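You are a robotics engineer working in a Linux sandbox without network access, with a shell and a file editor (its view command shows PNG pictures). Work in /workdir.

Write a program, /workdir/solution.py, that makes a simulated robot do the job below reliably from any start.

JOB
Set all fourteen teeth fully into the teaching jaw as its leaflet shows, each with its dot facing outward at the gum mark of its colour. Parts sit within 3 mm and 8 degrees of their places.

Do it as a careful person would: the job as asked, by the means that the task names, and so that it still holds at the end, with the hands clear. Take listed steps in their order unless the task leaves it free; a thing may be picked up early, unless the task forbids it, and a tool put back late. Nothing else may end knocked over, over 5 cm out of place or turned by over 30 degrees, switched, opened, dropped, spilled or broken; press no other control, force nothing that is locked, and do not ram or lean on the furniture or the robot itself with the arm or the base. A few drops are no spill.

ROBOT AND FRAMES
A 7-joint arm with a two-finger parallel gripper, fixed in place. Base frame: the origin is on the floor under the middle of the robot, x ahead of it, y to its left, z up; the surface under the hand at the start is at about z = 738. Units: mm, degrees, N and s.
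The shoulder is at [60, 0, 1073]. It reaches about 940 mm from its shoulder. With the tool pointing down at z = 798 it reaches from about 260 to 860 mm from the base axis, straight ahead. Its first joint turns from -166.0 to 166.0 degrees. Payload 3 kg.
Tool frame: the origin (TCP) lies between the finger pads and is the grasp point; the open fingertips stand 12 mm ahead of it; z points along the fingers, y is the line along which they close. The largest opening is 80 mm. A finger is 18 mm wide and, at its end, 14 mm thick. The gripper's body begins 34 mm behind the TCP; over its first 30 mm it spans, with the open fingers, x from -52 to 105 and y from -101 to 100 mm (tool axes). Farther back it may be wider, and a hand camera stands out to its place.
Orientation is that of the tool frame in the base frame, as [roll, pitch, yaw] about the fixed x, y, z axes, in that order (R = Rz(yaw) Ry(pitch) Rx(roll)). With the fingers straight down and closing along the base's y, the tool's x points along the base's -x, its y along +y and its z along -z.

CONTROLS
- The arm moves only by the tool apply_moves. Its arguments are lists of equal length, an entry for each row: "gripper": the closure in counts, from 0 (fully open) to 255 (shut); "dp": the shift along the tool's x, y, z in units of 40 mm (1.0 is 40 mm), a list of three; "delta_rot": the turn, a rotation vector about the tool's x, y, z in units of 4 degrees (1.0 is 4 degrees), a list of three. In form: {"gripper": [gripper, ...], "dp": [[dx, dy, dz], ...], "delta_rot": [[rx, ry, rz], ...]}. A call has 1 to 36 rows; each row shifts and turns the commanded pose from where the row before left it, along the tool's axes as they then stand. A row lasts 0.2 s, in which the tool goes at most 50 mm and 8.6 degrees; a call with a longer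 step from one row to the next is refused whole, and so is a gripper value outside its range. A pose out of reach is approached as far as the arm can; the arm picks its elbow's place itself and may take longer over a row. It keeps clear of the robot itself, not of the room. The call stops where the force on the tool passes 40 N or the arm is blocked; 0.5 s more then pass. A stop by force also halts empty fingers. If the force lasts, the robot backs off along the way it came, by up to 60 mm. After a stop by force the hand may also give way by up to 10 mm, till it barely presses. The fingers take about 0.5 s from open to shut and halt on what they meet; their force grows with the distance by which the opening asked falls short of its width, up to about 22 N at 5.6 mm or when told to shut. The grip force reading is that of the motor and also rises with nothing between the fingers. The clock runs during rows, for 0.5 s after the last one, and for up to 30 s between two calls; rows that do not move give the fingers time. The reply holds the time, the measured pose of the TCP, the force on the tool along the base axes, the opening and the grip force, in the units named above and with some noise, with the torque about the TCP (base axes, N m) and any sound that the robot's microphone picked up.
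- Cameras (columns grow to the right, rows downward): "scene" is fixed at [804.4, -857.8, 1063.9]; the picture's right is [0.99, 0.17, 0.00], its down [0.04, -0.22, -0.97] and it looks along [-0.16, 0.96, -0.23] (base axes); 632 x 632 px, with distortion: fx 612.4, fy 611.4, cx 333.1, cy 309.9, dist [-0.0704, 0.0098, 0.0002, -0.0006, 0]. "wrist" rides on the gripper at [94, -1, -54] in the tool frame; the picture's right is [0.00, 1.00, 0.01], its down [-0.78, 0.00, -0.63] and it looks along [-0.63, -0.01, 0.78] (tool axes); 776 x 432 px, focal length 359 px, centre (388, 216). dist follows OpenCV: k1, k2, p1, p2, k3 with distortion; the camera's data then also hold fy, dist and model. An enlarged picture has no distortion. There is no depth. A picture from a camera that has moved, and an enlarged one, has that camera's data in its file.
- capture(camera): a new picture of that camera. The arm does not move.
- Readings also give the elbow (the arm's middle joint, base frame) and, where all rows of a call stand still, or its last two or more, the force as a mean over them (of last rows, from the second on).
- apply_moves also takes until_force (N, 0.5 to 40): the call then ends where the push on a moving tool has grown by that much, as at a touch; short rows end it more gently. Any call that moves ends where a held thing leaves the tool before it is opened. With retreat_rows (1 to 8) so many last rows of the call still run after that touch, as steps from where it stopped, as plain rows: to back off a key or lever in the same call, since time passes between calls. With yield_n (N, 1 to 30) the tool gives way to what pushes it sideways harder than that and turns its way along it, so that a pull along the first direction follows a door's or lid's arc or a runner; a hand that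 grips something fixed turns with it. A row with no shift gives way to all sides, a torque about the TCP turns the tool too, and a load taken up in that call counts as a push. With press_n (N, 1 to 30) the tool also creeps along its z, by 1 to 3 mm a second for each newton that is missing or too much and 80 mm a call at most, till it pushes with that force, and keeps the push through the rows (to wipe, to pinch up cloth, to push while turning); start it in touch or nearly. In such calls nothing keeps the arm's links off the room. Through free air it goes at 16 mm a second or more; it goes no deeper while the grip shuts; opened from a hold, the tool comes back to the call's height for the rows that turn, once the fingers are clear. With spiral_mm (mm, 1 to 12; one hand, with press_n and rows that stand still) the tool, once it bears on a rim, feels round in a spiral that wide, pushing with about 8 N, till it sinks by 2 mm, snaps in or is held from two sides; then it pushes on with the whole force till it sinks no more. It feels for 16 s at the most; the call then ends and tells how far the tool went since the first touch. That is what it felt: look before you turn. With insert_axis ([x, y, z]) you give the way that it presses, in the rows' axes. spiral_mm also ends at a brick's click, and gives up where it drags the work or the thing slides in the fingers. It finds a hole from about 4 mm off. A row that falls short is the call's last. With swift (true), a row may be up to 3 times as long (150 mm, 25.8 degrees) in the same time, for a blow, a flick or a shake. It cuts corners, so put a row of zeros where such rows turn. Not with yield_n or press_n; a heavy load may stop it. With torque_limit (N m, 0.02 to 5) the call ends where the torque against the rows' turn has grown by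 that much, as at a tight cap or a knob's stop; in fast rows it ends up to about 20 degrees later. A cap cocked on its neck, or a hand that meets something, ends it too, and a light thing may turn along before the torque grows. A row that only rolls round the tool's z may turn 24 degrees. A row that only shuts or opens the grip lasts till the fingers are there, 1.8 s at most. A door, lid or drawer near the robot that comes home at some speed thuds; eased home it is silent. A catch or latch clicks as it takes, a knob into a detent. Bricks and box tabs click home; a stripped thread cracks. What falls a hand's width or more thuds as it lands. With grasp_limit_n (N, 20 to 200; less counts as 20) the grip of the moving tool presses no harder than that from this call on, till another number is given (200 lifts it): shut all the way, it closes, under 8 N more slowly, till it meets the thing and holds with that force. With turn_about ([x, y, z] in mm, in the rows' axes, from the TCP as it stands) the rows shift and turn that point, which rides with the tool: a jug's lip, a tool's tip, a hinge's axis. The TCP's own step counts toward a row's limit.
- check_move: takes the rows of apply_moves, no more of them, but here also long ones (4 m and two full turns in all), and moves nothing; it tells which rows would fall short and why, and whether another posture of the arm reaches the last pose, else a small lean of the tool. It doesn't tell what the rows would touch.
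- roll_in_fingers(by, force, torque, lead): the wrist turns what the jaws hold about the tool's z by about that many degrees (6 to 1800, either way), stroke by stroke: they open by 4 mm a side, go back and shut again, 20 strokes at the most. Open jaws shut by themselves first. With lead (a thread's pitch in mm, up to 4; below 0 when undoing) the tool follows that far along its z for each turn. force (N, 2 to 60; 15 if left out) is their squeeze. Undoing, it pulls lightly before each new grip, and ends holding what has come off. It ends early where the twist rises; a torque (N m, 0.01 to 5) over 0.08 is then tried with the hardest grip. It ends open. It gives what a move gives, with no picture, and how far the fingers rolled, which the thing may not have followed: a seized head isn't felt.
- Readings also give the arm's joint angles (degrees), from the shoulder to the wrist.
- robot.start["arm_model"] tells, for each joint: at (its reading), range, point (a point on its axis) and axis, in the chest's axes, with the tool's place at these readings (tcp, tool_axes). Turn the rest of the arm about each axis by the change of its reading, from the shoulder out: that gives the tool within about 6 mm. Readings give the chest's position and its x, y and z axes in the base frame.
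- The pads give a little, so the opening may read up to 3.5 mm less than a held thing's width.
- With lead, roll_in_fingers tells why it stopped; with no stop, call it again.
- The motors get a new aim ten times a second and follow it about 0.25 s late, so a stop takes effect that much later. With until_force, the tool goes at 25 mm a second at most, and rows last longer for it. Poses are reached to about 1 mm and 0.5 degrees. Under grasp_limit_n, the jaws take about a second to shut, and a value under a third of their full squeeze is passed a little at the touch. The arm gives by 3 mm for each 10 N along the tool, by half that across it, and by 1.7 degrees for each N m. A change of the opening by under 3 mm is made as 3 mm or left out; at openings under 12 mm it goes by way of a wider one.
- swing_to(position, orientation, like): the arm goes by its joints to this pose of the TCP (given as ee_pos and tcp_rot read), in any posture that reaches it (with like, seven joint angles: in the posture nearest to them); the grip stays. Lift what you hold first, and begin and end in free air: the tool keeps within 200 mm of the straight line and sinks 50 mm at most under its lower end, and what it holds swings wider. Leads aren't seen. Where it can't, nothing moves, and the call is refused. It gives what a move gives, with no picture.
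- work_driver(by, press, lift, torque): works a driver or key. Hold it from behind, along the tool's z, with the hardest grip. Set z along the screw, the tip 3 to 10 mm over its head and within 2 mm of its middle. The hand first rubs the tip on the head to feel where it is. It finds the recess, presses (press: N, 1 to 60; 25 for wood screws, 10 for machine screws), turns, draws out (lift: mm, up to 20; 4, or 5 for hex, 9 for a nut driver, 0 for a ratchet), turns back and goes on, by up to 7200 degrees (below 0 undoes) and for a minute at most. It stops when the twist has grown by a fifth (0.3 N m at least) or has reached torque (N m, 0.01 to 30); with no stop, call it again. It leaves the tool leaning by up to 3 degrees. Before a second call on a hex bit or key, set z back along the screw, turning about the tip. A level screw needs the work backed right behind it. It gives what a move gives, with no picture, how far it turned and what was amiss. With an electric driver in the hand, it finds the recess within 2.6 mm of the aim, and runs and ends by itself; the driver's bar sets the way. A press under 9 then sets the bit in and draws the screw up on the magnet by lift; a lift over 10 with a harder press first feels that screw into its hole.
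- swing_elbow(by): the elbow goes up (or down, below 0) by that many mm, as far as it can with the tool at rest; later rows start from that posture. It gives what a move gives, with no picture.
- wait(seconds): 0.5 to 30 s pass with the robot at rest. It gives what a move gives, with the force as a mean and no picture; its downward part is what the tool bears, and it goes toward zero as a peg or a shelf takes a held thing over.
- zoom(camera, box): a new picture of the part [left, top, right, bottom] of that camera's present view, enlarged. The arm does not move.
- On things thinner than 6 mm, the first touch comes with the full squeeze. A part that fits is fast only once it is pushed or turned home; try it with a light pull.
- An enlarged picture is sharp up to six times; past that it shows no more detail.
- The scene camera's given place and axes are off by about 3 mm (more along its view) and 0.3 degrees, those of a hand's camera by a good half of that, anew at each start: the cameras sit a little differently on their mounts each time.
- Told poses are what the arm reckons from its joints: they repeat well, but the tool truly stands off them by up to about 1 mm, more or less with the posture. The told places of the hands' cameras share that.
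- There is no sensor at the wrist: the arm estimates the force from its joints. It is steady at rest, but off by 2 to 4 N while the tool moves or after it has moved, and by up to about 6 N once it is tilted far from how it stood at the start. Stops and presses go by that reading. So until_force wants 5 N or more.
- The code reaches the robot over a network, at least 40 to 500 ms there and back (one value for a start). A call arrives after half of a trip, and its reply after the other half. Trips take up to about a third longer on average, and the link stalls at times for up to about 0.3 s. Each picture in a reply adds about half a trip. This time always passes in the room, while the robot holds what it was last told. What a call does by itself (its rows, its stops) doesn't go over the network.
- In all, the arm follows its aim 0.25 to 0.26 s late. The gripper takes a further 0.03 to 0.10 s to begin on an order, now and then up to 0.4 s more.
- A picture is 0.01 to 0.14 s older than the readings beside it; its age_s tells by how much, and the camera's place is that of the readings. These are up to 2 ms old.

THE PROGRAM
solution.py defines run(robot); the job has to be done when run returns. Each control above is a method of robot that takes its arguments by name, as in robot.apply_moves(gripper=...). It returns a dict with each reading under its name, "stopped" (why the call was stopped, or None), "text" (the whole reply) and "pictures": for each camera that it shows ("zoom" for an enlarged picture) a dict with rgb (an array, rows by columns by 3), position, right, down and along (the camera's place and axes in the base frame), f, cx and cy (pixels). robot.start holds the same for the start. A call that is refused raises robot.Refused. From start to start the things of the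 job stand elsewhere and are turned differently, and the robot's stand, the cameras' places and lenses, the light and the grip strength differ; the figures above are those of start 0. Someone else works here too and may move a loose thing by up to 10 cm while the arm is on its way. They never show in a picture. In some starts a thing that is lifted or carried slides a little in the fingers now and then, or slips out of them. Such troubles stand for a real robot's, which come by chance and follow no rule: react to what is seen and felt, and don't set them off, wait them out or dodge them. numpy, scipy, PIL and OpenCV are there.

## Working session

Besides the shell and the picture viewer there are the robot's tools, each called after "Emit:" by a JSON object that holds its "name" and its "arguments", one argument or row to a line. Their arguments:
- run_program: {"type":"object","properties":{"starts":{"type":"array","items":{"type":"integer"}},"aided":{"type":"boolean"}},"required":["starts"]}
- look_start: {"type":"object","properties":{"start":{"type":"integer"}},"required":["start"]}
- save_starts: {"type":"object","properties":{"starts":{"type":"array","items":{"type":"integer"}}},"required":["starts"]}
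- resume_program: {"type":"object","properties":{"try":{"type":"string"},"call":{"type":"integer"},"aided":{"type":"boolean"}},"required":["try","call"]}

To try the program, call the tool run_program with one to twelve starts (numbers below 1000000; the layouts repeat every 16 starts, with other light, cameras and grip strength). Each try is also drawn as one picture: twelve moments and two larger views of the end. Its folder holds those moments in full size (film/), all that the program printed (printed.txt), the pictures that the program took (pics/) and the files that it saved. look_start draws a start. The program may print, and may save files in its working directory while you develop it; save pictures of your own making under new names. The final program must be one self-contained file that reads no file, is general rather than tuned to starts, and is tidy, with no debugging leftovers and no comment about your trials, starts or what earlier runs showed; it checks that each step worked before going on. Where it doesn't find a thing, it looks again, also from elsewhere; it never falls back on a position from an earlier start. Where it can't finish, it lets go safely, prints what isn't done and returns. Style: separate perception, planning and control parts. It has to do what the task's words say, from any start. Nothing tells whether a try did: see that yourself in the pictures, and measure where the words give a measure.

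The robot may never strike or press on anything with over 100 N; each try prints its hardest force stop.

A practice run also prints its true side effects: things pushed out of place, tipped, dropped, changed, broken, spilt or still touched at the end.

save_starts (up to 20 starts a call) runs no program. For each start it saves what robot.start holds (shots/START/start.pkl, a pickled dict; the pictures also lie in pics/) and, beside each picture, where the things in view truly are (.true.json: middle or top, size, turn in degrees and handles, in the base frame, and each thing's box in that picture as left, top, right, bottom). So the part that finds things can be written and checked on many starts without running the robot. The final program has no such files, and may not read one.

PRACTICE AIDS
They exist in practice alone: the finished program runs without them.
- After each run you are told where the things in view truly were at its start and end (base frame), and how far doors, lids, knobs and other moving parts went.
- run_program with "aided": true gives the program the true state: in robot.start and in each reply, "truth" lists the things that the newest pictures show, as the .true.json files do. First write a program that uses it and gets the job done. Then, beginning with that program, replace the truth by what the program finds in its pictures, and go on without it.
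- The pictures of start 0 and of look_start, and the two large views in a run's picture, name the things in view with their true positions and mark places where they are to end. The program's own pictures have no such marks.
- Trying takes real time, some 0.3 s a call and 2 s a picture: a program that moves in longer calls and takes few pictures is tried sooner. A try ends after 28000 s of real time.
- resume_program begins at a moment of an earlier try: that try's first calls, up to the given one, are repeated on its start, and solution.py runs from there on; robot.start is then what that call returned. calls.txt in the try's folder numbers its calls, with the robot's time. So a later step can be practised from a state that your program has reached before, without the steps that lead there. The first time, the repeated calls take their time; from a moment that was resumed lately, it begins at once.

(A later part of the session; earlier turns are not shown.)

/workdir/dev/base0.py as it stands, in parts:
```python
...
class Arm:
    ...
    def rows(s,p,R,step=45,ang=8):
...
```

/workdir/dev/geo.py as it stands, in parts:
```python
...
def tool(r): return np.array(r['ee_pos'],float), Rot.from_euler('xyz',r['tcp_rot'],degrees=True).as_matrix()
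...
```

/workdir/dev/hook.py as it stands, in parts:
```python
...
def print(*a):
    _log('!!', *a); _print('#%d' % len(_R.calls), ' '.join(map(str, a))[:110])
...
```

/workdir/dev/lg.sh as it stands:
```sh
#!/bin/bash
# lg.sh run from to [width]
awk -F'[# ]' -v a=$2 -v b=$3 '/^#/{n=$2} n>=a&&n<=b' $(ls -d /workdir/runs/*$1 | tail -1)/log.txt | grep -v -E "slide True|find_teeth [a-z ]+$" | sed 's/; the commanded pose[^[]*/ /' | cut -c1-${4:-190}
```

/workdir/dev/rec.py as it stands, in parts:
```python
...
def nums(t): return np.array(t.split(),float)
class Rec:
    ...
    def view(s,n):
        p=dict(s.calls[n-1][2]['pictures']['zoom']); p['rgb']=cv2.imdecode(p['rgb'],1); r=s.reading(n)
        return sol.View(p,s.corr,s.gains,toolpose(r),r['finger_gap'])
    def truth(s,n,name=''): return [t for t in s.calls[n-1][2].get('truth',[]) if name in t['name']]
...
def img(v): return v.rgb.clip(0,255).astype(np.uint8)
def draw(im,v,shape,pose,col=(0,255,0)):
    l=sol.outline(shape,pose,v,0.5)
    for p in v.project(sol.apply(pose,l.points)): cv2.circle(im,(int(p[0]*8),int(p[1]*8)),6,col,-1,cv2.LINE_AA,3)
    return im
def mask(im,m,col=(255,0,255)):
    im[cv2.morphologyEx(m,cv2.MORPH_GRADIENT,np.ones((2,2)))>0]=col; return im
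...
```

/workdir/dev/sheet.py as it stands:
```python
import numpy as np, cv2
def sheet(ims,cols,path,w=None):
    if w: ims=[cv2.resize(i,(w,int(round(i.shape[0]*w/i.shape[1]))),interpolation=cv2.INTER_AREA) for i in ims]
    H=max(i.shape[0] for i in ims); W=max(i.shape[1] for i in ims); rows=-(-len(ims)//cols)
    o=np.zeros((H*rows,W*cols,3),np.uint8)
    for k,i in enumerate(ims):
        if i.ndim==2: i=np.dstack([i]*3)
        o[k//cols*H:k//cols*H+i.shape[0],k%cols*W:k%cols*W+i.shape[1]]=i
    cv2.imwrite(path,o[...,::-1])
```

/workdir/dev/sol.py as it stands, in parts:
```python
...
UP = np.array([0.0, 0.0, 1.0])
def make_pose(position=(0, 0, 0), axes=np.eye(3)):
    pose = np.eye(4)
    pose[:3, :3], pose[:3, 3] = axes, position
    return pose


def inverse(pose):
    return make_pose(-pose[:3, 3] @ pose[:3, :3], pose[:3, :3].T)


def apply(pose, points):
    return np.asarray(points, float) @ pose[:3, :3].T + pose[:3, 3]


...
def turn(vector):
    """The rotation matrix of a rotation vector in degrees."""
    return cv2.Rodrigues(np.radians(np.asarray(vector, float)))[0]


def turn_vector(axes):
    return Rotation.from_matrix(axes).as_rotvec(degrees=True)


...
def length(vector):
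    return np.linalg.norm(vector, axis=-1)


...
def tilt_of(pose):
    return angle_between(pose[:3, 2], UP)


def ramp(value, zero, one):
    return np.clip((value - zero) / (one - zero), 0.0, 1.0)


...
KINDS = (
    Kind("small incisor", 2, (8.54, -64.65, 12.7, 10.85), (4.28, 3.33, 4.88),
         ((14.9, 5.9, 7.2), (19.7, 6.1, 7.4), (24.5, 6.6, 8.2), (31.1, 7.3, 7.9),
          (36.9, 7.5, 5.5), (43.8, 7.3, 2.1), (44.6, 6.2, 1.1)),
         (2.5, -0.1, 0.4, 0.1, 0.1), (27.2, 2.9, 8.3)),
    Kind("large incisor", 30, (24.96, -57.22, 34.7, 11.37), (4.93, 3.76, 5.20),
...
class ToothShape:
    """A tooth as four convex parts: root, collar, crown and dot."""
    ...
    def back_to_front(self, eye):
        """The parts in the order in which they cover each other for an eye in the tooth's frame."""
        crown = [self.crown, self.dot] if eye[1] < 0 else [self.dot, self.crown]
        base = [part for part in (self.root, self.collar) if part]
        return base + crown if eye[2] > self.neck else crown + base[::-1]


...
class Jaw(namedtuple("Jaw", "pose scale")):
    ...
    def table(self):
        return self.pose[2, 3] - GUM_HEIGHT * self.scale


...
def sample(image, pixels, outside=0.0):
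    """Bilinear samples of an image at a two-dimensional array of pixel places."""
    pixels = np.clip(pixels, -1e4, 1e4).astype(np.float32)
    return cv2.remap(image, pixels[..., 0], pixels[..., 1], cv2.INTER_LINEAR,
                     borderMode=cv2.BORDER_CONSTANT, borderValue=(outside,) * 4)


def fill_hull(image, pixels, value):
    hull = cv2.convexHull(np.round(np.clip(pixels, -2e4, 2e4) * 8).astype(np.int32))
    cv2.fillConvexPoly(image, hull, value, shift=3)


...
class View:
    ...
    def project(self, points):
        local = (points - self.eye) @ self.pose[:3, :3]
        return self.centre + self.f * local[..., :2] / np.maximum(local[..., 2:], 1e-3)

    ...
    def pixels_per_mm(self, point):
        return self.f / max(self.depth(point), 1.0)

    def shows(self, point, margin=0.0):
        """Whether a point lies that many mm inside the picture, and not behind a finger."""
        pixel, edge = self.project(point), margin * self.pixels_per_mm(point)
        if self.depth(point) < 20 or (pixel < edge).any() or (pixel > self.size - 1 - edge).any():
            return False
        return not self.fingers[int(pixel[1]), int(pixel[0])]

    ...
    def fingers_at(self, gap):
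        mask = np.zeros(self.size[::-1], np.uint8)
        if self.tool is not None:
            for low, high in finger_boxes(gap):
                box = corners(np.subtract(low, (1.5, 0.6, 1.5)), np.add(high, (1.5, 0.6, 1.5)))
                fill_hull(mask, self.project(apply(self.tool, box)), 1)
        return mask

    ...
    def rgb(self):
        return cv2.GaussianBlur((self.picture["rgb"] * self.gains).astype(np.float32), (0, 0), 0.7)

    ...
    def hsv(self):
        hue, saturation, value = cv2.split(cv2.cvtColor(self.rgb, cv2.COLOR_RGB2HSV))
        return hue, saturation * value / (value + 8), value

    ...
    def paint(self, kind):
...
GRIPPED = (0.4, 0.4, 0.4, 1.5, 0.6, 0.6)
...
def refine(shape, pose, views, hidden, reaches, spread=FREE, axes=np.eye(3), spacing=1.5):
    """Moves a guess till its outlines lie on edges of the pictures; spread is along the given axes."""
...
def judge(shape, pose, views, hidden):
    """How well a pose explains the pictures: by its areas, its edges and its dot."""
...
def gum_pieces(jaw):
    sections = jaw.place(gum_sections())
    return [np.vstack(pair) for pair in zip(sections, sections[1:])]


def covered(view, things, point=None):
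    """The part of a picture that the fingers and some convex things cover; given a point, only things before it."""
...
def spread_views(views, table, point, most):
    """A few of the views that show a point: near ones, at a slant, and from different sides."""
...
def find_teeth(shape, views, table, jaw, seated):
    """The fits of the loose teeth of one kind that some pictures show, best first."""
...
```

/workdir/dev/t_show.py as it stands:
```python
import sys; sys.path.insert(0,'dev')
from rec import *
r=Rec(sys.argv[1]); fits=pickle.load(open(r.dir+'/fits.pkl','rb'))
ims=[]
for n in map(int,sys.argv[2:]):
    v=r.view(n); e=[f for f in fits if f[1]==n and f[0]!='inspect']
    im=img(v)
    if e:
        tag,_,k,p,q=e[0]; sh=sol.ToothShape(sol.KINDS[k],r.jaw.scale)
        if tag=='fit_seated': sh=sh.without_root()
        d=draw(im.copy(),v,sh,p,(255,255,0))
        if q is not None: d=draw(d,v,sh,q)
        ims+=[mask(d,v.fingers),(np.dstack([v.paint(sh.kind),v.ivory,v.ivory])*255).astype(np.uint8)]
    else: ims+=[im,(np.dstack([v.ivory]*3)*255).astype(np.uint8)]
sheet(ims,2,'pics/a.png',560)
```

View /workdir/pics/a.png

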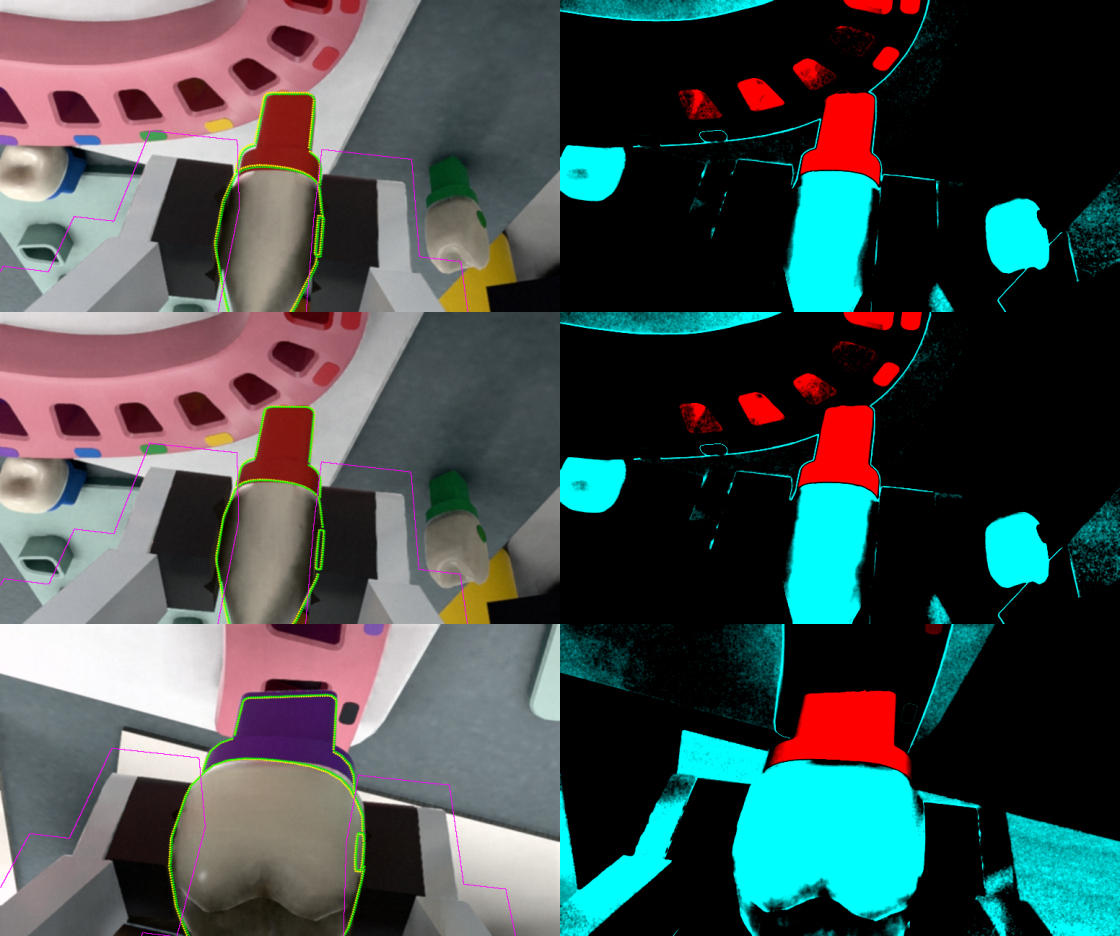

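```bash
cd /workdir && export OMP_NUM_THREADS=1 && cat > dev/t_held.py <<'E'
import sys; sys.path.insert(0,'dev')
from rec import *
from sol import *
out=[]
for name in sys.argv[1:]:
    r=Rec(name); fits=pickle.load(open(r.dir+'/fits.pkl','rb')); bias=np.zeros(3); prev=None
    for tag,n,k,p,q in fits[:200]:
        sh=ToothShape(KINDS[k],r.jaw.scale)
        if tag=='inspect': continue
        t=[t for t in r.truth(n,sh.kind.name) if length(apply(p,sh.middle)-t['centre'])<8]
        if tag=='still_there' and t: bias=apply(p,sh.middle)-t[0]['centre']
        first=prev=='still_there'; prev=tag
        if tag!='fit_held' or not first or tilt_of(p)>10: continue
        v=r.view(n); ax=v.tool[:3,:3]; H=[v.fingers_at(v.gap+4)]
        kept=judge(sh,refine(sh,p,[v],H,(2,1.2,.7),GRIPPED,ax),[v],H)
        f=judge(sh,refine(sh,p,[v],H,(3,2,1.2,.7,.7,.5),(2,.5,2,1.5,4,.6),ax,0.7),[v],H)
        d=lambda q:'%s %4.1f'%(((q-p)[:3,3]@ax),(turn_vector(q[:3,:3]@p[:3,:3].T)@ax)[1])
        print(name[4:],n,k,'kept %.2f'%kept.score,'free %+.2f'%(f.score-kept.score),d(f.pose),'true',(np.array(t[0]['centre'])+bias-apply(p,sh.middle))@ax if t else '',t[0]['tilt'] if t else '')
E
python dev/t_held.py 010_start15 010_start7 010_start13 010_start2 | cut -c1-110
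```

```text
start15 74 0 kept 1.25 free +0.19 [-1.5  0.3  1.1]  1.8 true [-2.3 -0.1  0.5] 3
start15 113 0 kept 1.41 free +0.01 [-0.7  0.2  0.4] -0.0 true [-0.8  0.8 -0.6] 0
start15 137 1 kept 1.43 free +0.06 [-0.2  0.2  0.7] -0.8 true [ 0.6 -0.   1. ] 0
start15 161 1 kept 1.51 free +0.01 [-0.5 -0.1  0.5] -0.7 true [-0.3 -0.4  0.9] 0
start15 184 2 kept 1.48 free +0.07 [-0.7  0.3  0.7] -1.0 true [0.4 0.  1.1] 1
start15 211 2 kept 1.38 free +0.03 [ 0.3  0.7 -0.1] -0.1 true [ 0.  -0.4  1.2] 0
start15 246 2 kept 1.44 free +0.05 [-1.4  0.3  0.4] -1.7 true [-0.6  0.2  0.8] 0
start15 270 3 kept 1.46 free +0.00 [ 0.2  0.4 -0.3] -1.1 true [-0.3  0.8 -0.6] 0
start15 294 3 kept 1.09 free +0.06 [-0.9 -0.1  0.3] -1.2 true [-0.6 -0.1 -0.4] 0
start15 318 4 kept 1.57 free +0.06 [-0.3  0.3 -0. ] -0.8 true [-0.5 -0.3  0.8] 0
start15 370 4 kept 1.51 free +0.08 [-0.5  0.1 -2.3] -3.0 true [-1.2 -0.4 -0.7] 3
start15 391 4 kept 1.33 free +0.06 [-0.7  0.3 -0.1] -0.4 true [-0.7 -0.2  0.7] 0
start15 414 5 kept 1.61 free -0.00 [-0.5 -0.3  0.3] -0.6 true [0.1 0.6 0.4] 0
start15 434 5 kept 1.47 free +0.06 [-0.7 -0.4  0.3] -1.3 true [-0.4 -0.2  0.3] 1
start15 457 5 kept 1.18 free +0.15 [ 1.8 -0.1 -0. ]  2.6 true [0.5 0.5 0.2] 3
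start15 480 6 kept 0.90 free +0.33 [-1.8  0.4 -0.1] -4.7 true [ 0.6 -0.3  0.4] 5
start15 525 6 kept 1.04 free +0.04 [-0.5  0.   0.1] -0.9 true [ 0.3 -0.1 -0.1] 0
start7 75 0 kept 1.14 free +0.04 [-0.4 -1.1  0.7] -0.1 true [-0.4 -0.4  0.7] 1
start7 96 0 kept 1.45 free +0.01 [-0.5 -0.1 -0. ]  0.3 true [-0.  -0.3  0.5] 1
start7 119 0 kept 1.42 free -0.00 [-0.6 -0.   0. ] -0.5 true [-0.4  0.3  1.2] 0
start7 142 1 kept 1.49 free +0.00 [-0.4 -0.   0. ] -0.3 true [-0.9 -0.  -0.6] 0
start7 165 1 kept 1.50 free +0.06 [ 0.9  1.2 -1.8] -1.4 true [ 0.7  0.9 -0.3] 1
start7 185 1 kept 1.48 free +0.03 [-1.   0.2  0.1] -0.3 true [-0.3 -0.7  0.2] 1
start7 208 2 kept 1.51 free +0.02 [-0.5  0.5 -0.3] -1.2 true [-0.9  0.5 -0.1] 0
start7 232 2 kept 1.51 free +0.02 [-0.5  0.5 -0.5] -1.0 true [ 0.5 -0.2 -0.3] 0
start7 255 3 kept 1.31 free +0.02 [-0.4 -0.4  0.4] -0.9 true [-0.1 -0.3  0.8] 2
start7 278 3 kept 1.80 free +0.01 [ 1.   0.1 -1.5] -1.1 true [ 0.2 -0.5 -0. ] 0
start7 298 3 kept 1.25 free -0.01 [-0.4 -0.   0.1] -0.1 true [-0.5  0.  -0.3] 0
start7 332 4 kept 1.43 free +0.04 [ 0.1 -0.4  0.3] -0.5 true [-0.5 -0.1 -0.2] 1
start7 355 4 kept 1.39 free +0.02 [-0.2  0.3 -0.5]  0.0 true [ 0.3  0.9 -0.1] 0
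start7 378 5 kept 1.27 free +0.01 [-0.2 -0.4 -0. ]  0.4 true [ 0.1 -0.4  0. ] 0
start7 402 5 kept 1.16 free +0.02 [ 0.2 -0.2  0.2] -0.5 true [-0.3 -0.5  0.2] 0
start7 426 6 kept 1.06 free +0.08 [-0.2  1.1 -0.3] -1.0 true [-1.   0.2 -0.4] 1
start7 449 6 kept 1.46 free +0.05 [0.9 0.1 0.2]  0.1 true [ 1.8 -0.3 -0.2] 0
start7 469 6 kept 0.97 free +0.01 [-0.3  0.2  0.1] -0.7 true [0.3 0.1 0.3] 0
start13 72 0 kept 1.05 free +0.07 [-0.4  0.7  0.8]  0.5 true [0.4 0.9 0.2] 0
start13 95 0 kept 1.39 free +0.02 [-0.4  0.3  0.6] -0.2 true [-0.2  0.5 -0.7] 0
start13 118 1 kept 1.44 free +0.01 [-0.8  0.3  0.3] -0.4 true [-0.4  0.7  0.2] 0
start13 141 1 kept 1.30 free +0.02 [ 0.1  0.7 -0.2] -0.3 true [-0.1  0.8  0.1] 0
start13 164 2 kept 1.57 free +0.05 [-0.8 -0.2 -0.1] -1.3 true [0.3 0.5 0.1] 2
start13 187 2 kept 1.37 free -0.02 [-0.4 -0.1  0.4]  0.3 true [-0.1 -0.1 -0.2] 0
start13 210 3 kept 1.38 free +0.02 [-0.7  0.1 -0.1] -0.9 true [-0.7 -0.6  0.6] 0
start13 233 3 kept 0.71 free +0.04 [0.1 0.2 0.5] -0.9 true [ 0.9 -0.3  0.1] 0
start13 256 4 kept 1.45 free +0.03 [-0.5 -0.6 -0.3] -0.7 true [-0.6 -0.3  0.3] 2
start13 279 4 kept 1.20 free +0.03 [-0.9  1.  -0.3] -0.9 true [-0.3  0.1 -0.1] 1
start13 303 5 kept 1.15 free +0.02 [-0.7  0.4 -0.2] -0.6 true [-0.3  0.3 -0.4] 0
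start2 72 0 kept 1.52 free +0.03 [ 0.6  0.  -1.4] -1.4 true [ 0.5  0.2 -0.1] 0
start2 92 0 kept 1.45 free +0.01 [0.4 0.1 0.3] -0.2 true [0.  0.1 0.5] 1
start2 115 0 kept 1.36 free +0.02 [-0.9 -0.4  0.4] -0.5 true [0.4 0.3 0.8] 0
start2 140 1 kept 1.24 free +0.05 [-0.7  0.2  0.2] -0.9 true [-0.3 -0.7 -0.2] 0
start2 210 1 kept 1.17 free +0.18 [-1.2 -0.3  0. ] -1.3 true [-0.4  0.3 -1.2] 7
start2 273 1 kept 1.06 free +0.06 [-0.  -0.4 -0.6] -0.5 true  
start2 294 1 kept 1.41 free +0.02 [-0.6 -0.1 -0.5] -1.0 true  
start2 318 2 kept 1.53 free +0.06 [-0.9  0.  -0.3] -1.9 true  
start2 342 2 kept 1.46 free +0.01 [-0.8 -0.1  0.4] -1.0 true [ 0.  -0.5  0.3] 1
start2 365 3 kept 1.45 free +0.06 [-0.3  0.2 -0.2] -1.3 true  
start2 389 3 kept 1.10 free +0.02 [ 0.2  0.4 -0. ] -0.1 true [0.6 1.  0.4] 0
start2 413 4 kept 1.55 free +0.04 [-0.5  0.7 -0. ] -1.0 true  
start2 436 4 kept 1.27 free -0.00 [-0.2  0.4 -0.1]  0.3 true [-0.3  0.2 -0.3] 0
start2 459 5 kept 1.32 free +0.05 [-0.2 -0.3  0.4] -0.6 true  
start2 483 5 kept 1.49 free +0.04 [0.9 0.4 0.9]  1.6 true  
start2 504 5 kept 1.34 free +0.07 [-0.7 -0.3 -0.1] -1.5 true [-0.  -0.7 -0.5] 0
start2 527 6 kept 1.17 free +0.06 [-0.5  0.5 -0. ] -1.4 true  
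start2 552 6 kept 0.76 free +0.10 [-1.   0.3 -0.8] -0.4 true [-0.8  0.1 -1.4] 0
```

```bash
cd /workdir && export OMP_NUM_THREADS=1
cat > dev/t_black.py <<'E'
import sys; sys.path.insert(0,'dev')
from rec import *
from sol import *
ims=[]
for name in sys.argv[1:]:
    r=Rec(name); sh=ToothShape(KINDS[6],r.jaw.scale); rows=[]
    for n in r.pics[11:21]:
        v=r.view(n)
        for t in r.truth(n,'small molar'):
            if t['tilt']>3 or not v.shows(np.array(t['centre'],float),25): continue
            pose=make_pose(np.array(t['centre'])-sh.middle,turn(UP*t['yaw'])); lab=np.zeros(v.size[::-1],np.uint8)
            for part in sh.back_to_front(apply(inverse(pose),v.eye)): fill_hull(lab,v.project(apply(pose,part.points)),part.label)
            m=cv2.erode(np.uint8(lab==1),np.ones((3,3)))>0
            if m.sum()<20: continue
            ring=(cv2.dilate(np.uint8(lab==1),np.ones((11,11)))>0)&(cv2.dilate(np.uint8(lab>0),np.ones((5,5)))==0)
            V=v.hsv[2]; rows.append((np.median(V[m]),np.percentile(V[ring],20),np.median(V[ring]),np.median(V),np.median(V[lab==2]),np.median((V*v.hsv[1])[m]),v.paint(sh.kind)[m].mean()))
            if len(rows)%3==1 and len(rows)<8:
                p=v.project(np.array(t['centre'],float)); h=45*v.pixels_per_mm(np.array(t['centre'],float)); g=p+np.dstack(np.meshgrid(*[np.linspace(-h,h,160)]*2))
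                ims.append(np.hstack([sample(img(v),g),(sample(np.dstack([v.paint(sh.kind),v.ivory,v.ivory]),g)*255).astype(np.uint8)]))
    a=np.array(rows); print(name,len(a),'root/ring20/ring50/median/crown/chroma/map',np.median(a,0),'root range',np.percentile(a[:,0],[10,90]))
sheet(ims[:18],3,'pics/a.png',320)
E
python dev/t_black.py 010_start2 010_start7 010_start10 010_start13 010_start15 009_start4; for r in 010_start10 010_start15; do grep -m1 "find_teeth small molar" runs/$r/log.txt | cut -c1-330; done
```

```text
010_start2 7 root/ring20/ring50/median/crown/chroma/map [ 15.6  64.8  85.5 154.  224.1   7.1   0.9] root range [13.8 91.4]
010_start7 6 root/ring20/ring50/median/crown/chroma/map [ 16.6  77.5 100.8 146.7 212.9   8.5   0.9] root range [12.1 23.8]
010_start10 3 root/ring20/ring50/median/crown/chroma/map [ 11.5  77.  107.9 118.3 202.9   4.9   0.9] root range [ 9.4 14. ]
010_start13 8 root/ring20/ring50/median/crown/chroma/map [  7.4  69.5  94.6 124.3 167.2   2.7   1. ] root range [ 4.4 14.5]
010_start15 8 root/ring20/ring50/median/crown/chroma/map [ 19.9  86.8 110.8 131.6 205.    8.5   0.8] root range [16.  30.5]
009_start4 5 root/ring20/ring50/median/crown/chroma/map [ 26.9  84.1 127.9 158.1 228.6  13.5   0.6] root range [22.2 32. ]
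#57 find_teeth small molar [365 436 776] t0 s1.51 c0.76 d+1.0 | [730 107 770] t47 s1.47 c0.79 d+1.0 | [855 120 766] t31 s1.06 c0.78 d+0.5 | [973 1 769] t51 s1.00 c0.91 d+0.0 | [765 224 772] t54 s0.86 c0.73 d-0.1 | [942 -51 804] t32 s0.50 c0.27 d+0.4
#57 find_teeth small molar [282 436 762] t0 s1.20 c0.57 d+1.0 | [732 -28 762] t0 s1.05 c0.54 d+0.0 | [732 285 746] t51 s0.64 c0.48 d+0.0 | [570 -10 758] t22 s0.62 c0.36 d+0.0 | [801 225 753] t47 s0.50 c0.32 d+0.0 | [933 92 756] t48 s0.43 c0.29 d+0.0 | [481 326 754] t30 s0.39 c0.25 d+0.0
```

View /workdir/pics/a.png

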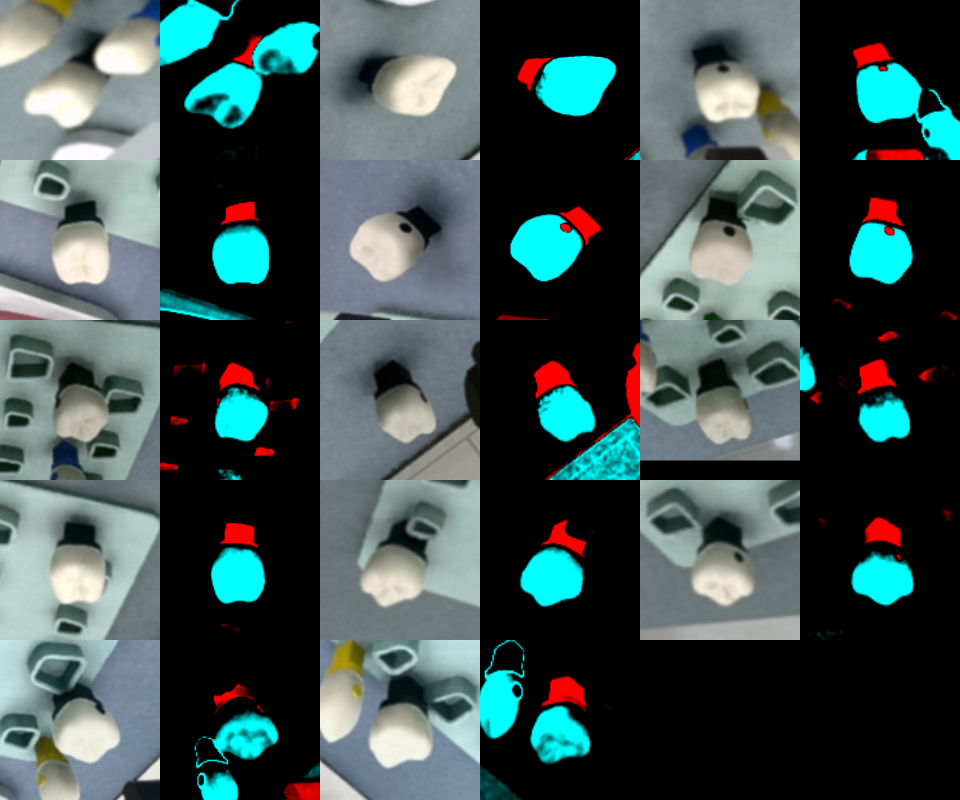

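```bash
cd /workdir && export OMP_NUM_THREADS=1 && cat > dev/t_fp.py <<'E'
import sys; sys.path.insert(0,'dev')
from rec import *
from sol import *
r=Rec(sys.argv[1]); sh=ToothShape(KINDS[int(sys.argv[2])],r.jaw.scale); T=r.table(); views=[r.view(n) for n in r.pics[11:21]]
fits=find_teeth(sh,views,T,r.jaw,[]); ims=[]
print([t['centre'] for t in r.start['truth'] if sh.kind.name in t['name']])
for f in fits[:5]:
    m=apply(f.pose,sh.middle); print(m,f[1:]); vs=spread_views(views,T,m,4)
    for v in vs:
        p=v.project(m); h=55*v.pixels_per_mm(m); g=p+np.dstack(np.meshgrid(*[np.linspace(-h,h,200)]*2))
        ims.append(sample(mask(draw(img(v),v,sh,f.pose),covered(v,gum_pieces(r.jaw),m)),g))
    ims+=[ims[-1]*0]*(4-len(vs))
sheet(ims,4,'pics/a.png',200)
E
python dev/t_fp.py 010_start10 6
```

```text
[[730.0, 108.0, 770.0], [366.0, 435.0, 776.0]]
[365.2 435.9 775.5] (np.float64(1.5073067115925363), np.float64(0.7558405605930193), np.float64(1.0))
[729.5 107.5 769.4] (np.float64(1.4624813685205589), np.float64(0.8046523943568482), np.float64(1.0))
[855.2 119.3 766. ] (np.float64(1.0685568172757376), np.float64(0.8007637247675309), np.float64(0.516783576688419))
[974.4  -1.3 771.1] (np.float64(1.0238817589380749), np.float64(0.9406537105142229), 0.0)
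[764.6 224.  771.6] (np.float64(0.8494051251006496), np.float64(0.7361046235137286), np.float64(-0.16967162819162585))
```

View /workdir/pics/a.png

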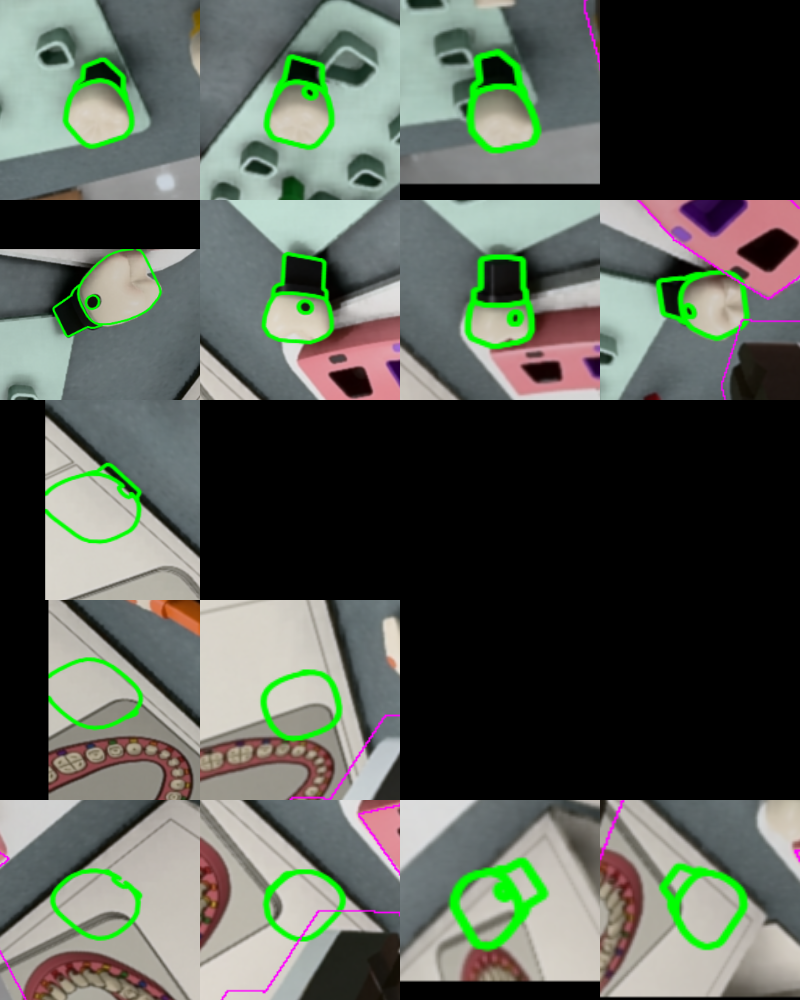

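```bash
cd /workdir && export OMP_NUM_THREADS=1 && python - <<'E'
import sys; sys.path.insert(0,'dev')
from rec import *
T=[];F=[]
for name in ['010_start2','010_start7','010_start10','010_start13','010_start15','009_start4']:
    r=Rec(name); seen=set()
    for l in r.log.splitlines():
        m=re.match(r'#(\d+) find_teeth ([a-z ]+?) (\[.*)',l)
        if not m or m[2] in seen: continue
        seen.add(m[2]); tr=[t['centre'] for n in r.pics[:21] for t in r.truth(n,m[2])]
        for p,s,c,d in re.findall(r'\[(.*?)\] t\d+ s(\S+) c(\S+) d(\S+)',m[3]):
            e=float(s)-float(c)-.15*float(d); ok=min(np.linalg.norm(nums(p)-t) for t in tr)<8
            (T if ok else F).append((round(e,2),float(c),m[2][:9],name[-2:]))
print(len(T),sorted(T)[:8]); print(sorted(T,key=lambda x:x[1])[:6]); print(len(F),sorted([f for f in F if f[1]>.15])[-14:])
E
```

```text
84 [(0.32, 0.7, 'canine', '15'), (0.36, 0.53, 'small inc', 't2'), (0.41, 0.51, 'small pre', 't2'), (0.42, 0.28, 'small mol', 't4'), (0.44, 0.5, 'large inc', 't7'), (0.44, 0.78, 'small inc', 't7'), (0.45, 0.68, 'large mol', '15'), (0.46, 0.46, 'canine', 't4')]
[(0.42, 0.28, 'small mol', 't4'), (0.47, 0.37, 'small mol', 't4'), (0.47, 0.39, 'large inc', 't4'), (0.57, 0.41, 'large pre', 't4'), (0.49, 0.42, 'small inc', 't4'), (0.46, 0.46, 'canine', 't4')]
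28 [(0.15, 0.73, 'small mol', '10'), (0.16, 0.3, 'large inc', '13'), (0.16, 0.48, 'small mol', '15'), (0.17, 0.27, 'small mol', '10'), (0.17, 0.58, 'small inc', '13'), (0.17, 0.59, 'small inc', '10'), (0.18, 0.32, 'small mol', '15'), (0.19, 0.43, 'large pre', 't4'), (0.21, 0.78, 'small mol', '10'), (0.24, 0.71, 'small mol', '13'), (0.26, 0.36, 'small mol', '15'), (0.27, 0.57, 'small mol', 't2'), (0.28, 0.43, 'small mol', 't4'), (0.3, 0.34, 'small mol', '13')]
```

```bash
cd /workdir && export OMP_NUM_THREADS=1 && cat > dev/t_ivory.py <<'E'
import sys; sys.path.insert(0,'dev')
from rec import *
from sol import *
def maps(c):
    R,G,B=c.T; V=c.max(1); S=(V-c.min(1))/(V+8); m=(R+G+B+1)/3
    rest=ramp(S,.45,.33)*ramp((R-G)/(R+1),.2,.12)
    return [ramp((R-G/2-B/2)/m,0,.04)*rest*ramp(V,45,70), ramp((R-B)/m,0,.06)*rest*ramp(V,35,55), ramp((R-B)/m,0,.06)*rest*ramp(V,35,55)*ramp((G-R)/m,.1,.05),ramp((R-np.minimum(B,(G+B)/2+0*m))/m,0,.05)*rest*ramp(V,35,55)*ramp((G-R)/m,.1,.05)]
rows=[];names=[]
for name in sys.argv[1:]:
    r=Rec(name); fits=pickle.load(open(r.dir+'/fits.pkl','rb'))
    for tag,n,k,p,q in fits[:120]:
        sh=ToothShape(KINDS[k],r.jaw.scale)
        if tag=='inspect': ns=[x for x in r.pics if x<=n][-q:]; q=None
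        else: ns=[n]
        pose=p if q is None else q
        for n in ns:
            if not [t for t in r.truth(n,sh.kind.name) if length(apply(pose,sh.middle)-t['centre'])<2.5]: continue
            v=r.view(n); lab=np.zeros(v.size[::-1],np.uint8)
            for part in sh.back_to_front(apply(inverse(pose),v.eye)): fill_hull(lab,v.project(apply(pose,part.points)),part.label)
            free=v.fingers_at(v.gap+4)==0
            m=(cv2.erode(np.uint8(lab==2),np.ones((7,7)))>0)&free; ring=(cv2.dilate(np.uint8(lab>0),np.ones((41,41)))>0)&(cv2.dilate(np.uint8(lab>0),np.ones((9,9)))==0)&free
            if m.sum()>50 and ring.sum()>50: rows.append([[a.mean() for a in maps(v.rgb[x])] for x in (m,ring)]); names.append((tag,name,n,np.median(v.rgb[m],0)))
a=np.array(rows); np.set_printoptions(precision=2)
for tag in ('inspect','still_there','fit_held','fit_seated'):
    b=a[[n[0]==tag for n in names]]; print(tag,'in',b[:,0].mean(0),b[:,0].min(0),'out',b[:,1].mean(0))
for i in np.argsort(a[:,0,0])[:5]: print(names[i],a[i,0])
E
python dev/t_ivory.py 010_start2 010_start7 010_start10 010_start13 010_start15
```

```text
inspect in [0.95 1.   0.98 0.98] [0.75 0.95 0.83 0.83] out [0.01 0.01 0.01 0.02]
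still_there in [0.98 0.99 0.98 0.98] [0.68 0.74 0.73 0.73] out [0.03 0.03 0.03 0.03]
fit_held in [0.87 0.91 0.91 0.91] [0.58 0.65 0.65 0.65] out [0.12 0.12 0.12 0.12]
fit_seated in [0.93 0.93 0.93 0.93] [0.74 0.74 0.74 0.74] out [0.23 0.23 0.23 0.23]
('fit_held', '010_start13', 279, array([81.49, 76.68, 62.2 ], dtype=float32)) [0.58 0.65 0.65 0.65]
('fit_held', '010_start2', 552, array([90.64, 86.45, 72.87], dtype=float32)) [0.62 0.7  0.7  0.7 ]
('fit_held', '010_start13', 233, array([75.72, 72.69, 58.85], dtype=float32)) [0.64 0.73 0.73 0.73]
('fit_held', '010_start2', 190, array([90.09, 87.25, 77.94], dtype=float32)) [0.68 0.77 0.77 0.78]
('fit_held', '010_start10', 942, array([96.82, 90.43, 76.89], dtype=float32)) [0.68 0.73 0.73 0.73]
```

```bash
cd /workdir && dev/lg.sh 010_start13 354 374 200; dev/lg.sh 010_start15 212 236 200;  dev/lg.sh 010_start0 55 160 190 | grep -v find_teeth | head -40
```

```text
#369 find_teeth large molar [615 102 752] t81 s1.16 c0.59 d+0.4
#369 find_teeth small molar [773 307 757] t0 s1.41 c0.75 d+0.0 | [617 106 750] t56 s1.35 c0.84 d+0.0 | [742 468 771] t55 s0.75 c0.74 d+0.0
#230 find_teeth canine [334 253 762] t0 s1.50 c0.76 d+1.0
#230 find_teeth small premolar [383 174 759] t0 s1.48 c0.68 d+0.9
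#230 find_teeth large premolar [465 329 754] t55 s1.48 c0.83 d+0.0
#230 find_teeth large molar [436 461 757] t0 s1.33 c0.70 d+1.0
#230 find_teeth small molar [282 436 762] t0 s1.16 c0.54 d+1.0 | [483 330 754] t59 s0.60 c0.40 d+0.0
#236 locate n2 s1.83 c0.89 d+1.0 lead 0.34 [333.8 253.5 761.5] t0 y-101 ERR[-0.2 -0.5 -0.5] t0 y-0
#64 locate n2 s1.85 c0.84 d+1.0 lead 0.43 [748.7 82.6 761.5] t0 y-167 ERR[-0.3 1.6 0.5] t0 y+1
#65 swing_elbow {'by': 200} stopped: None [683.9 121.0 851.2] F [0.4 -1.4 -0.2] gap 80.0 {'out of reach, approached as far as the arm can': 'row 1'}
#67 _plan small incisor h28 phi90 pitch-6 w16.4 open+14 -> 1 tilt0 toolpitch-6
#69 still_there True [0.0 -0.0] s1.67 c0.84 d+0.0 [749.2 81.7 760.6] t0 y-167 ERR[0.2 0.7 -0.4] t0 y+1
#75 fit_held s1.25 c0.57 d+0.0 foot[-0.4 0.1 -0.4] mid[-0.3 0.1 -0.4] rot[0.0 -0.1 -0.0] gap 15.2 [469.3 188.4 830.0] t0 y-121 ERR[-0.7 -0.6 0.0] t1 y+5
#76 jaw_in [0.02 -0.17 -0.00]
#82 fit_seated s1.00 c0.46 d+0.0 foot[-0.0 -0.1 -0.1] mid[0.0 -0.1 -0.1] rot[-0.1 0.0 -0.2] [469.6 188.7 777.8] t0 y-122 ERR[-0.4 0.7 -0.2] t0 y+3
#88 locate n2 s1.51 c0.75 d+0.0 lead 0.29 [288.4 320.4 744.6] t85 y-80 ERR[-0.6 0.4 -0.4] t86 y-1
#89 swing_elbow {'by': 200} stopped: None [317.6 397.1 833.7] F [-0.4 1.0 0.2] gap 79.6 {'out of reach, approached as far as the arm can': 'row 1'}
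#91 _plan small incisor h23 phi10 pitch+10 w45.5 open+14 -> [327 238] tilt85 toolpitch+10
#93 still_there True [0.0 0.1] s1.72 c0.89 d+0.0 [288.4 320.5 744.6] t86 y-74 ERR[-0.6 0.5 -0.4] t86 y+5
#99 fit_held s1.73 c0.78 d+1.0 foot[-0.3 0.1 -0.4] mid[-0.3 0.1 -0.5] rot[0.2 -0.0 0.0] gap 44.0 [349.1 240.7 764.1] t85 y-59 ERR[0.1 -0.3 0.1] t86 y-2
#109 locate n2 s1.56 c0.79 d+0.0 lead 0.27 [349.8 241.5 744.9] t86 y-59 ERR[-0.2 0.5 -0.1] t86 y-0
#111 _plan small incisor h28 phi80 pitch-10 w16.5 open+14 -> [678 115] tilt85 toolpitch-10
#113 still_there True [-0.2 -0.1] s1.73 c0.84 d+0.0 [349.7 241.5 744.8] t85 y-60 ERR[-0.3 0.5 -0.2] t86 y-1
#119 fit_held s1.56 c0.78 d+0.0 foot[-0.1 0.4 -0.1] mid[-0.1 0.4 0.0] rot[0.2 0.2 0.2] gap 14.5 [684.2 92.5 764.8] t86 y-141 ERR[0.2 0.5 -0.2] t86 y-1
#129 locate n2 s1.69 c0.72 d+1.0 lead 0.28 [684.4 93.4 744.8] t86 y-140 ERR[-0.6 0.4 -0.2] t86 y-1
#130 swing_elbow {'by': 200} stopped: None [624.7 95.7 833.7] F [-0.1 -0.6 -1.1] gap 79.8 {'out of reach, approached as far as the arm can': 'row 1'}
#132 _plan small incisor h33 phi83 pitch-20 w16.5 open+37 -> [350 241] tilt0 toolpitch+65
#134 still_there True [-0.0 0.0] s1.51 c0.60 d+1.0 [684.4 93.5 744.8] t86 y-143 ERR[-0.6 0.5 -0.2] t86 y-4
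#138 check would fall short: row 17, 18 (row 17: joint 3, 5 at its end (1 is at the shoulder); short by 9.0 mm and 8.0 degrees; another posture of the arm reaches the last pose)
!! small incisor: there is no free way
#139 check would fall short: row 17, 18 (row 17: joint 3, 5 at its end (1 is at the shoulder); short by 9.0 mm and 8.0 degrees; another posture of the arm reaches the last pose)
#143 fit_held s0.60 c0.17 d+0.0 foot[-1.2 -0.5 -0.6] mid[-1.4 0.4 -1.1] rot[0.4 1.4 2.1] gap 13.8 [348.2 241.3 763.9] t84 y-120 ERR[0.2 -2.7 0.9] t88 y+29
!! small incisor: the tooth has slipped
#144 check would fall short: row 17, 18 (row 17: joint 3, 5 at its end (1 is at the shoulder); short by 3.0 mm and 12.0 degrees; another posture of the arm reaches the last pose)
#148 fit_held s0.62 c0.19 d+0.0 foot[-0.2 -0.5 -1.7] mid[-0.3 0.4 -1.9] rot[-0.1 0.4 2.4] gap 13.8 [349.9 240.6 765.7] t85 y-126 ERR[0.9 -3.4 0.7] t88 y+24
!! small incisor: the tooth has slipped
#149 check would fall short: row 17, 18 (row 17: joint 3, 5 at its end (1 is at the shoulder); short by 2.0 mm and 6.0 degrees; another posture of the arm reaches the last pose)
#153 fit_held s0.65 c0.21 d+0.0 foot[-0.5 -0.5 -0.8] mid[-0.7 0.4 -1.2] rot[-0.1 1.0 2.7] gap 13.8 [349.4 240.9 764.9] t84 y-123 ERR[0.4 -3.1 -0.1] t88 y+27
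```

```bash
cd /workdir && export OMP_NUM_THREADS=1 && cat > dev/t_black.py <<'E'
import sys; sys.path.insert(0,'dev')
from rec import *
from sol import *
np.set_printoptions(precision=2)
for name in sys.argv[1:]:
    r=Rec(name); V=[(n,r.view(n)) for n in r.pics[11:21]]
    for k in (3,4,5,6):
        sh=ToothShape(KINDS[k],r.jaw.scale); rows=[]
        for n,v in V:
            for t in r.truth(n,sh.kind.name):
                if t['tilt']>3 or not v.shows(np.array(t['centre'],float),25): continue
                pose=make_pose(np.array(t['centre'])-sh.middle,turn(UP*t['yaw'])); lab=np.zeros(v.size[::-1],np.uint8)
                for part in sh.back_to_front(apply(inverse(pose),v.eye)): fill_hull(lab,v.project(apply(pose,part.points)),part.label)
                m=cv2.erode(np.uint8(lab==1),np.ones((5,5)))>0
                if m.sum()>20 and np.median(v.rgb[m].min(1))<50: rows.append(np.r_[np.median(v.rgb[m],0),[v.paint(KINDS[j])[m].mean() for j in (3,4,5,6)]])
        a=np.array(rows); d=a[a[:,:3].max(1).argmin()]
        print(name[4:],k,np.median(a[:,:3],0).round(),'darkest',d[:3].round(),'maps',a[:,3:].mean(0),d[3:])
E
python dev/t_black.py 010_start2 010_start7 010_start10 010_start13 010_start15 009_start4
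```

```text
start2 3 [ 3. 67. 34.] darkest [ 2. 54. 26.] maps [0.99 0.   0.   0.  ] [0.96 0.   0.   0.  ]
start2 4 [ 4. 42. 96.] darkest [ 3. 36. 85.] maps [0. 1. 0. 0.] [0.   0.99 0.   0.  ]
start2 5 [42.  7. 71.] darkest [39.  4. 65.] maps [0. 0. 1. 0.] [0. 0. 1. 0.]
start2 6 [ 2.  9. 13.] darkest [ 2.  8. 11.] maps [0.   0.02 0.   1.  ] [0.   0.01 0.   1.  ]
start7 3 [ 7. 63. 28.] darkest [ 5. 54. 24.] maps [0.98 0.   0.   0.  ] [0.99 0.   0.   0.  ]
start7 4 [ 7. 45. 84.] darkest [ 3. 38. 77.] maps [0. 1. 0. 0.] [0. 1. 0. 0.]
start7 5 [41.  9. 72.] darkest [37.  8. 66.] maps [0. 0. 1. 0.] [0.   0.   0.98 0.  ]
start7 6 [ 3. 14. 14.] darkest [ 1.  6. 10.] maps [0.   0.01 0.   0.96] [0. 0. 0. 1.]
start10 3 [ 7. 66. 15.] darkest [ 1. 39.  7.] maps [0.99 0.   0.   0.  ] [0.99 0.   0.   0.  ]
start10 4 [ 2. 40. 69.] darkest [ 1. 35. 61.] maps [0. 1. 0. 0.] [0. 1. 0. 0.]
start10 5 [42.  8. 75.] darkest [35.  5. 65.] maps [0. 0. 1. 0.] [0. 0. 1. 0.]
start10 6 [ 2. 11.  5.] darkest [2. 8. 4.] maps [0.01 0.   0.   0.98] [0. 0. 0. 1.]
start13 3 [ 3. 44. 16.] darkest [ 3. 40. 11.] maps [1. 0. 0. 0.] [1. 0. 0. 0.]
start13 4 [ 6. 34. 66.] darkest [ 4. 27. 52.] maps [0.   0.99 0.   0.  ] [0.   0.99 0.   0.  ]
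start13 5 [26.  4. 45.] darkest [24.  3. 41.] maps [0. 0. 1. 0.] [0.   0.   0.99 0.  ]
start13 6 [2. 6. 4.] darkest [2. 4. 4.] maps [0. 0. 0. 1.] [0. 0. 0. 1.]
start15 3 [ 6. 60. 27.] darkest [ 4. 52. 23.] maps [1. 0. 0. 0.] [1. 0. 0. 0.]
start15 4 [ 3. 38. 84.] darkest [ 4. 37. 82.] maps [0. 1. 0. 0.] [0. 1. 0. 0.]
start15 5 [39.  8. 67.] darkest [29.  5. 55.] maps [0. 0. 1. 0.] [0. 0. 1. 0.]
start15 6 [ 5. 17. 17.] darkest [ 2. 12. 11.] maps [0.   0.   0.   0.78] [0.   0.   0.   0.96]
start4 3 [ 6. 79. 42.] darkest [ 4. 62. 34.] maps [0.98 0.   0.   0.  ] [0.93 0.   0.   0.  ]
start4 4 [  8.  50. 108.] darkest [ 3. 38. 89.] maps [0. 1. 0. 0.] [0. 1. 0. 0.]
start4 5 [45.  9. 79.] darkest [37.  4. 67.] maps [0. 0. 1. 0.] [0. 0. 1. 0.]
start4 6 [ 6. 23. 24.] darkest [ 4. 18. 20.] maps [0.   0.09 0.   0.74] [0.   0.03 0.   0.93]
```

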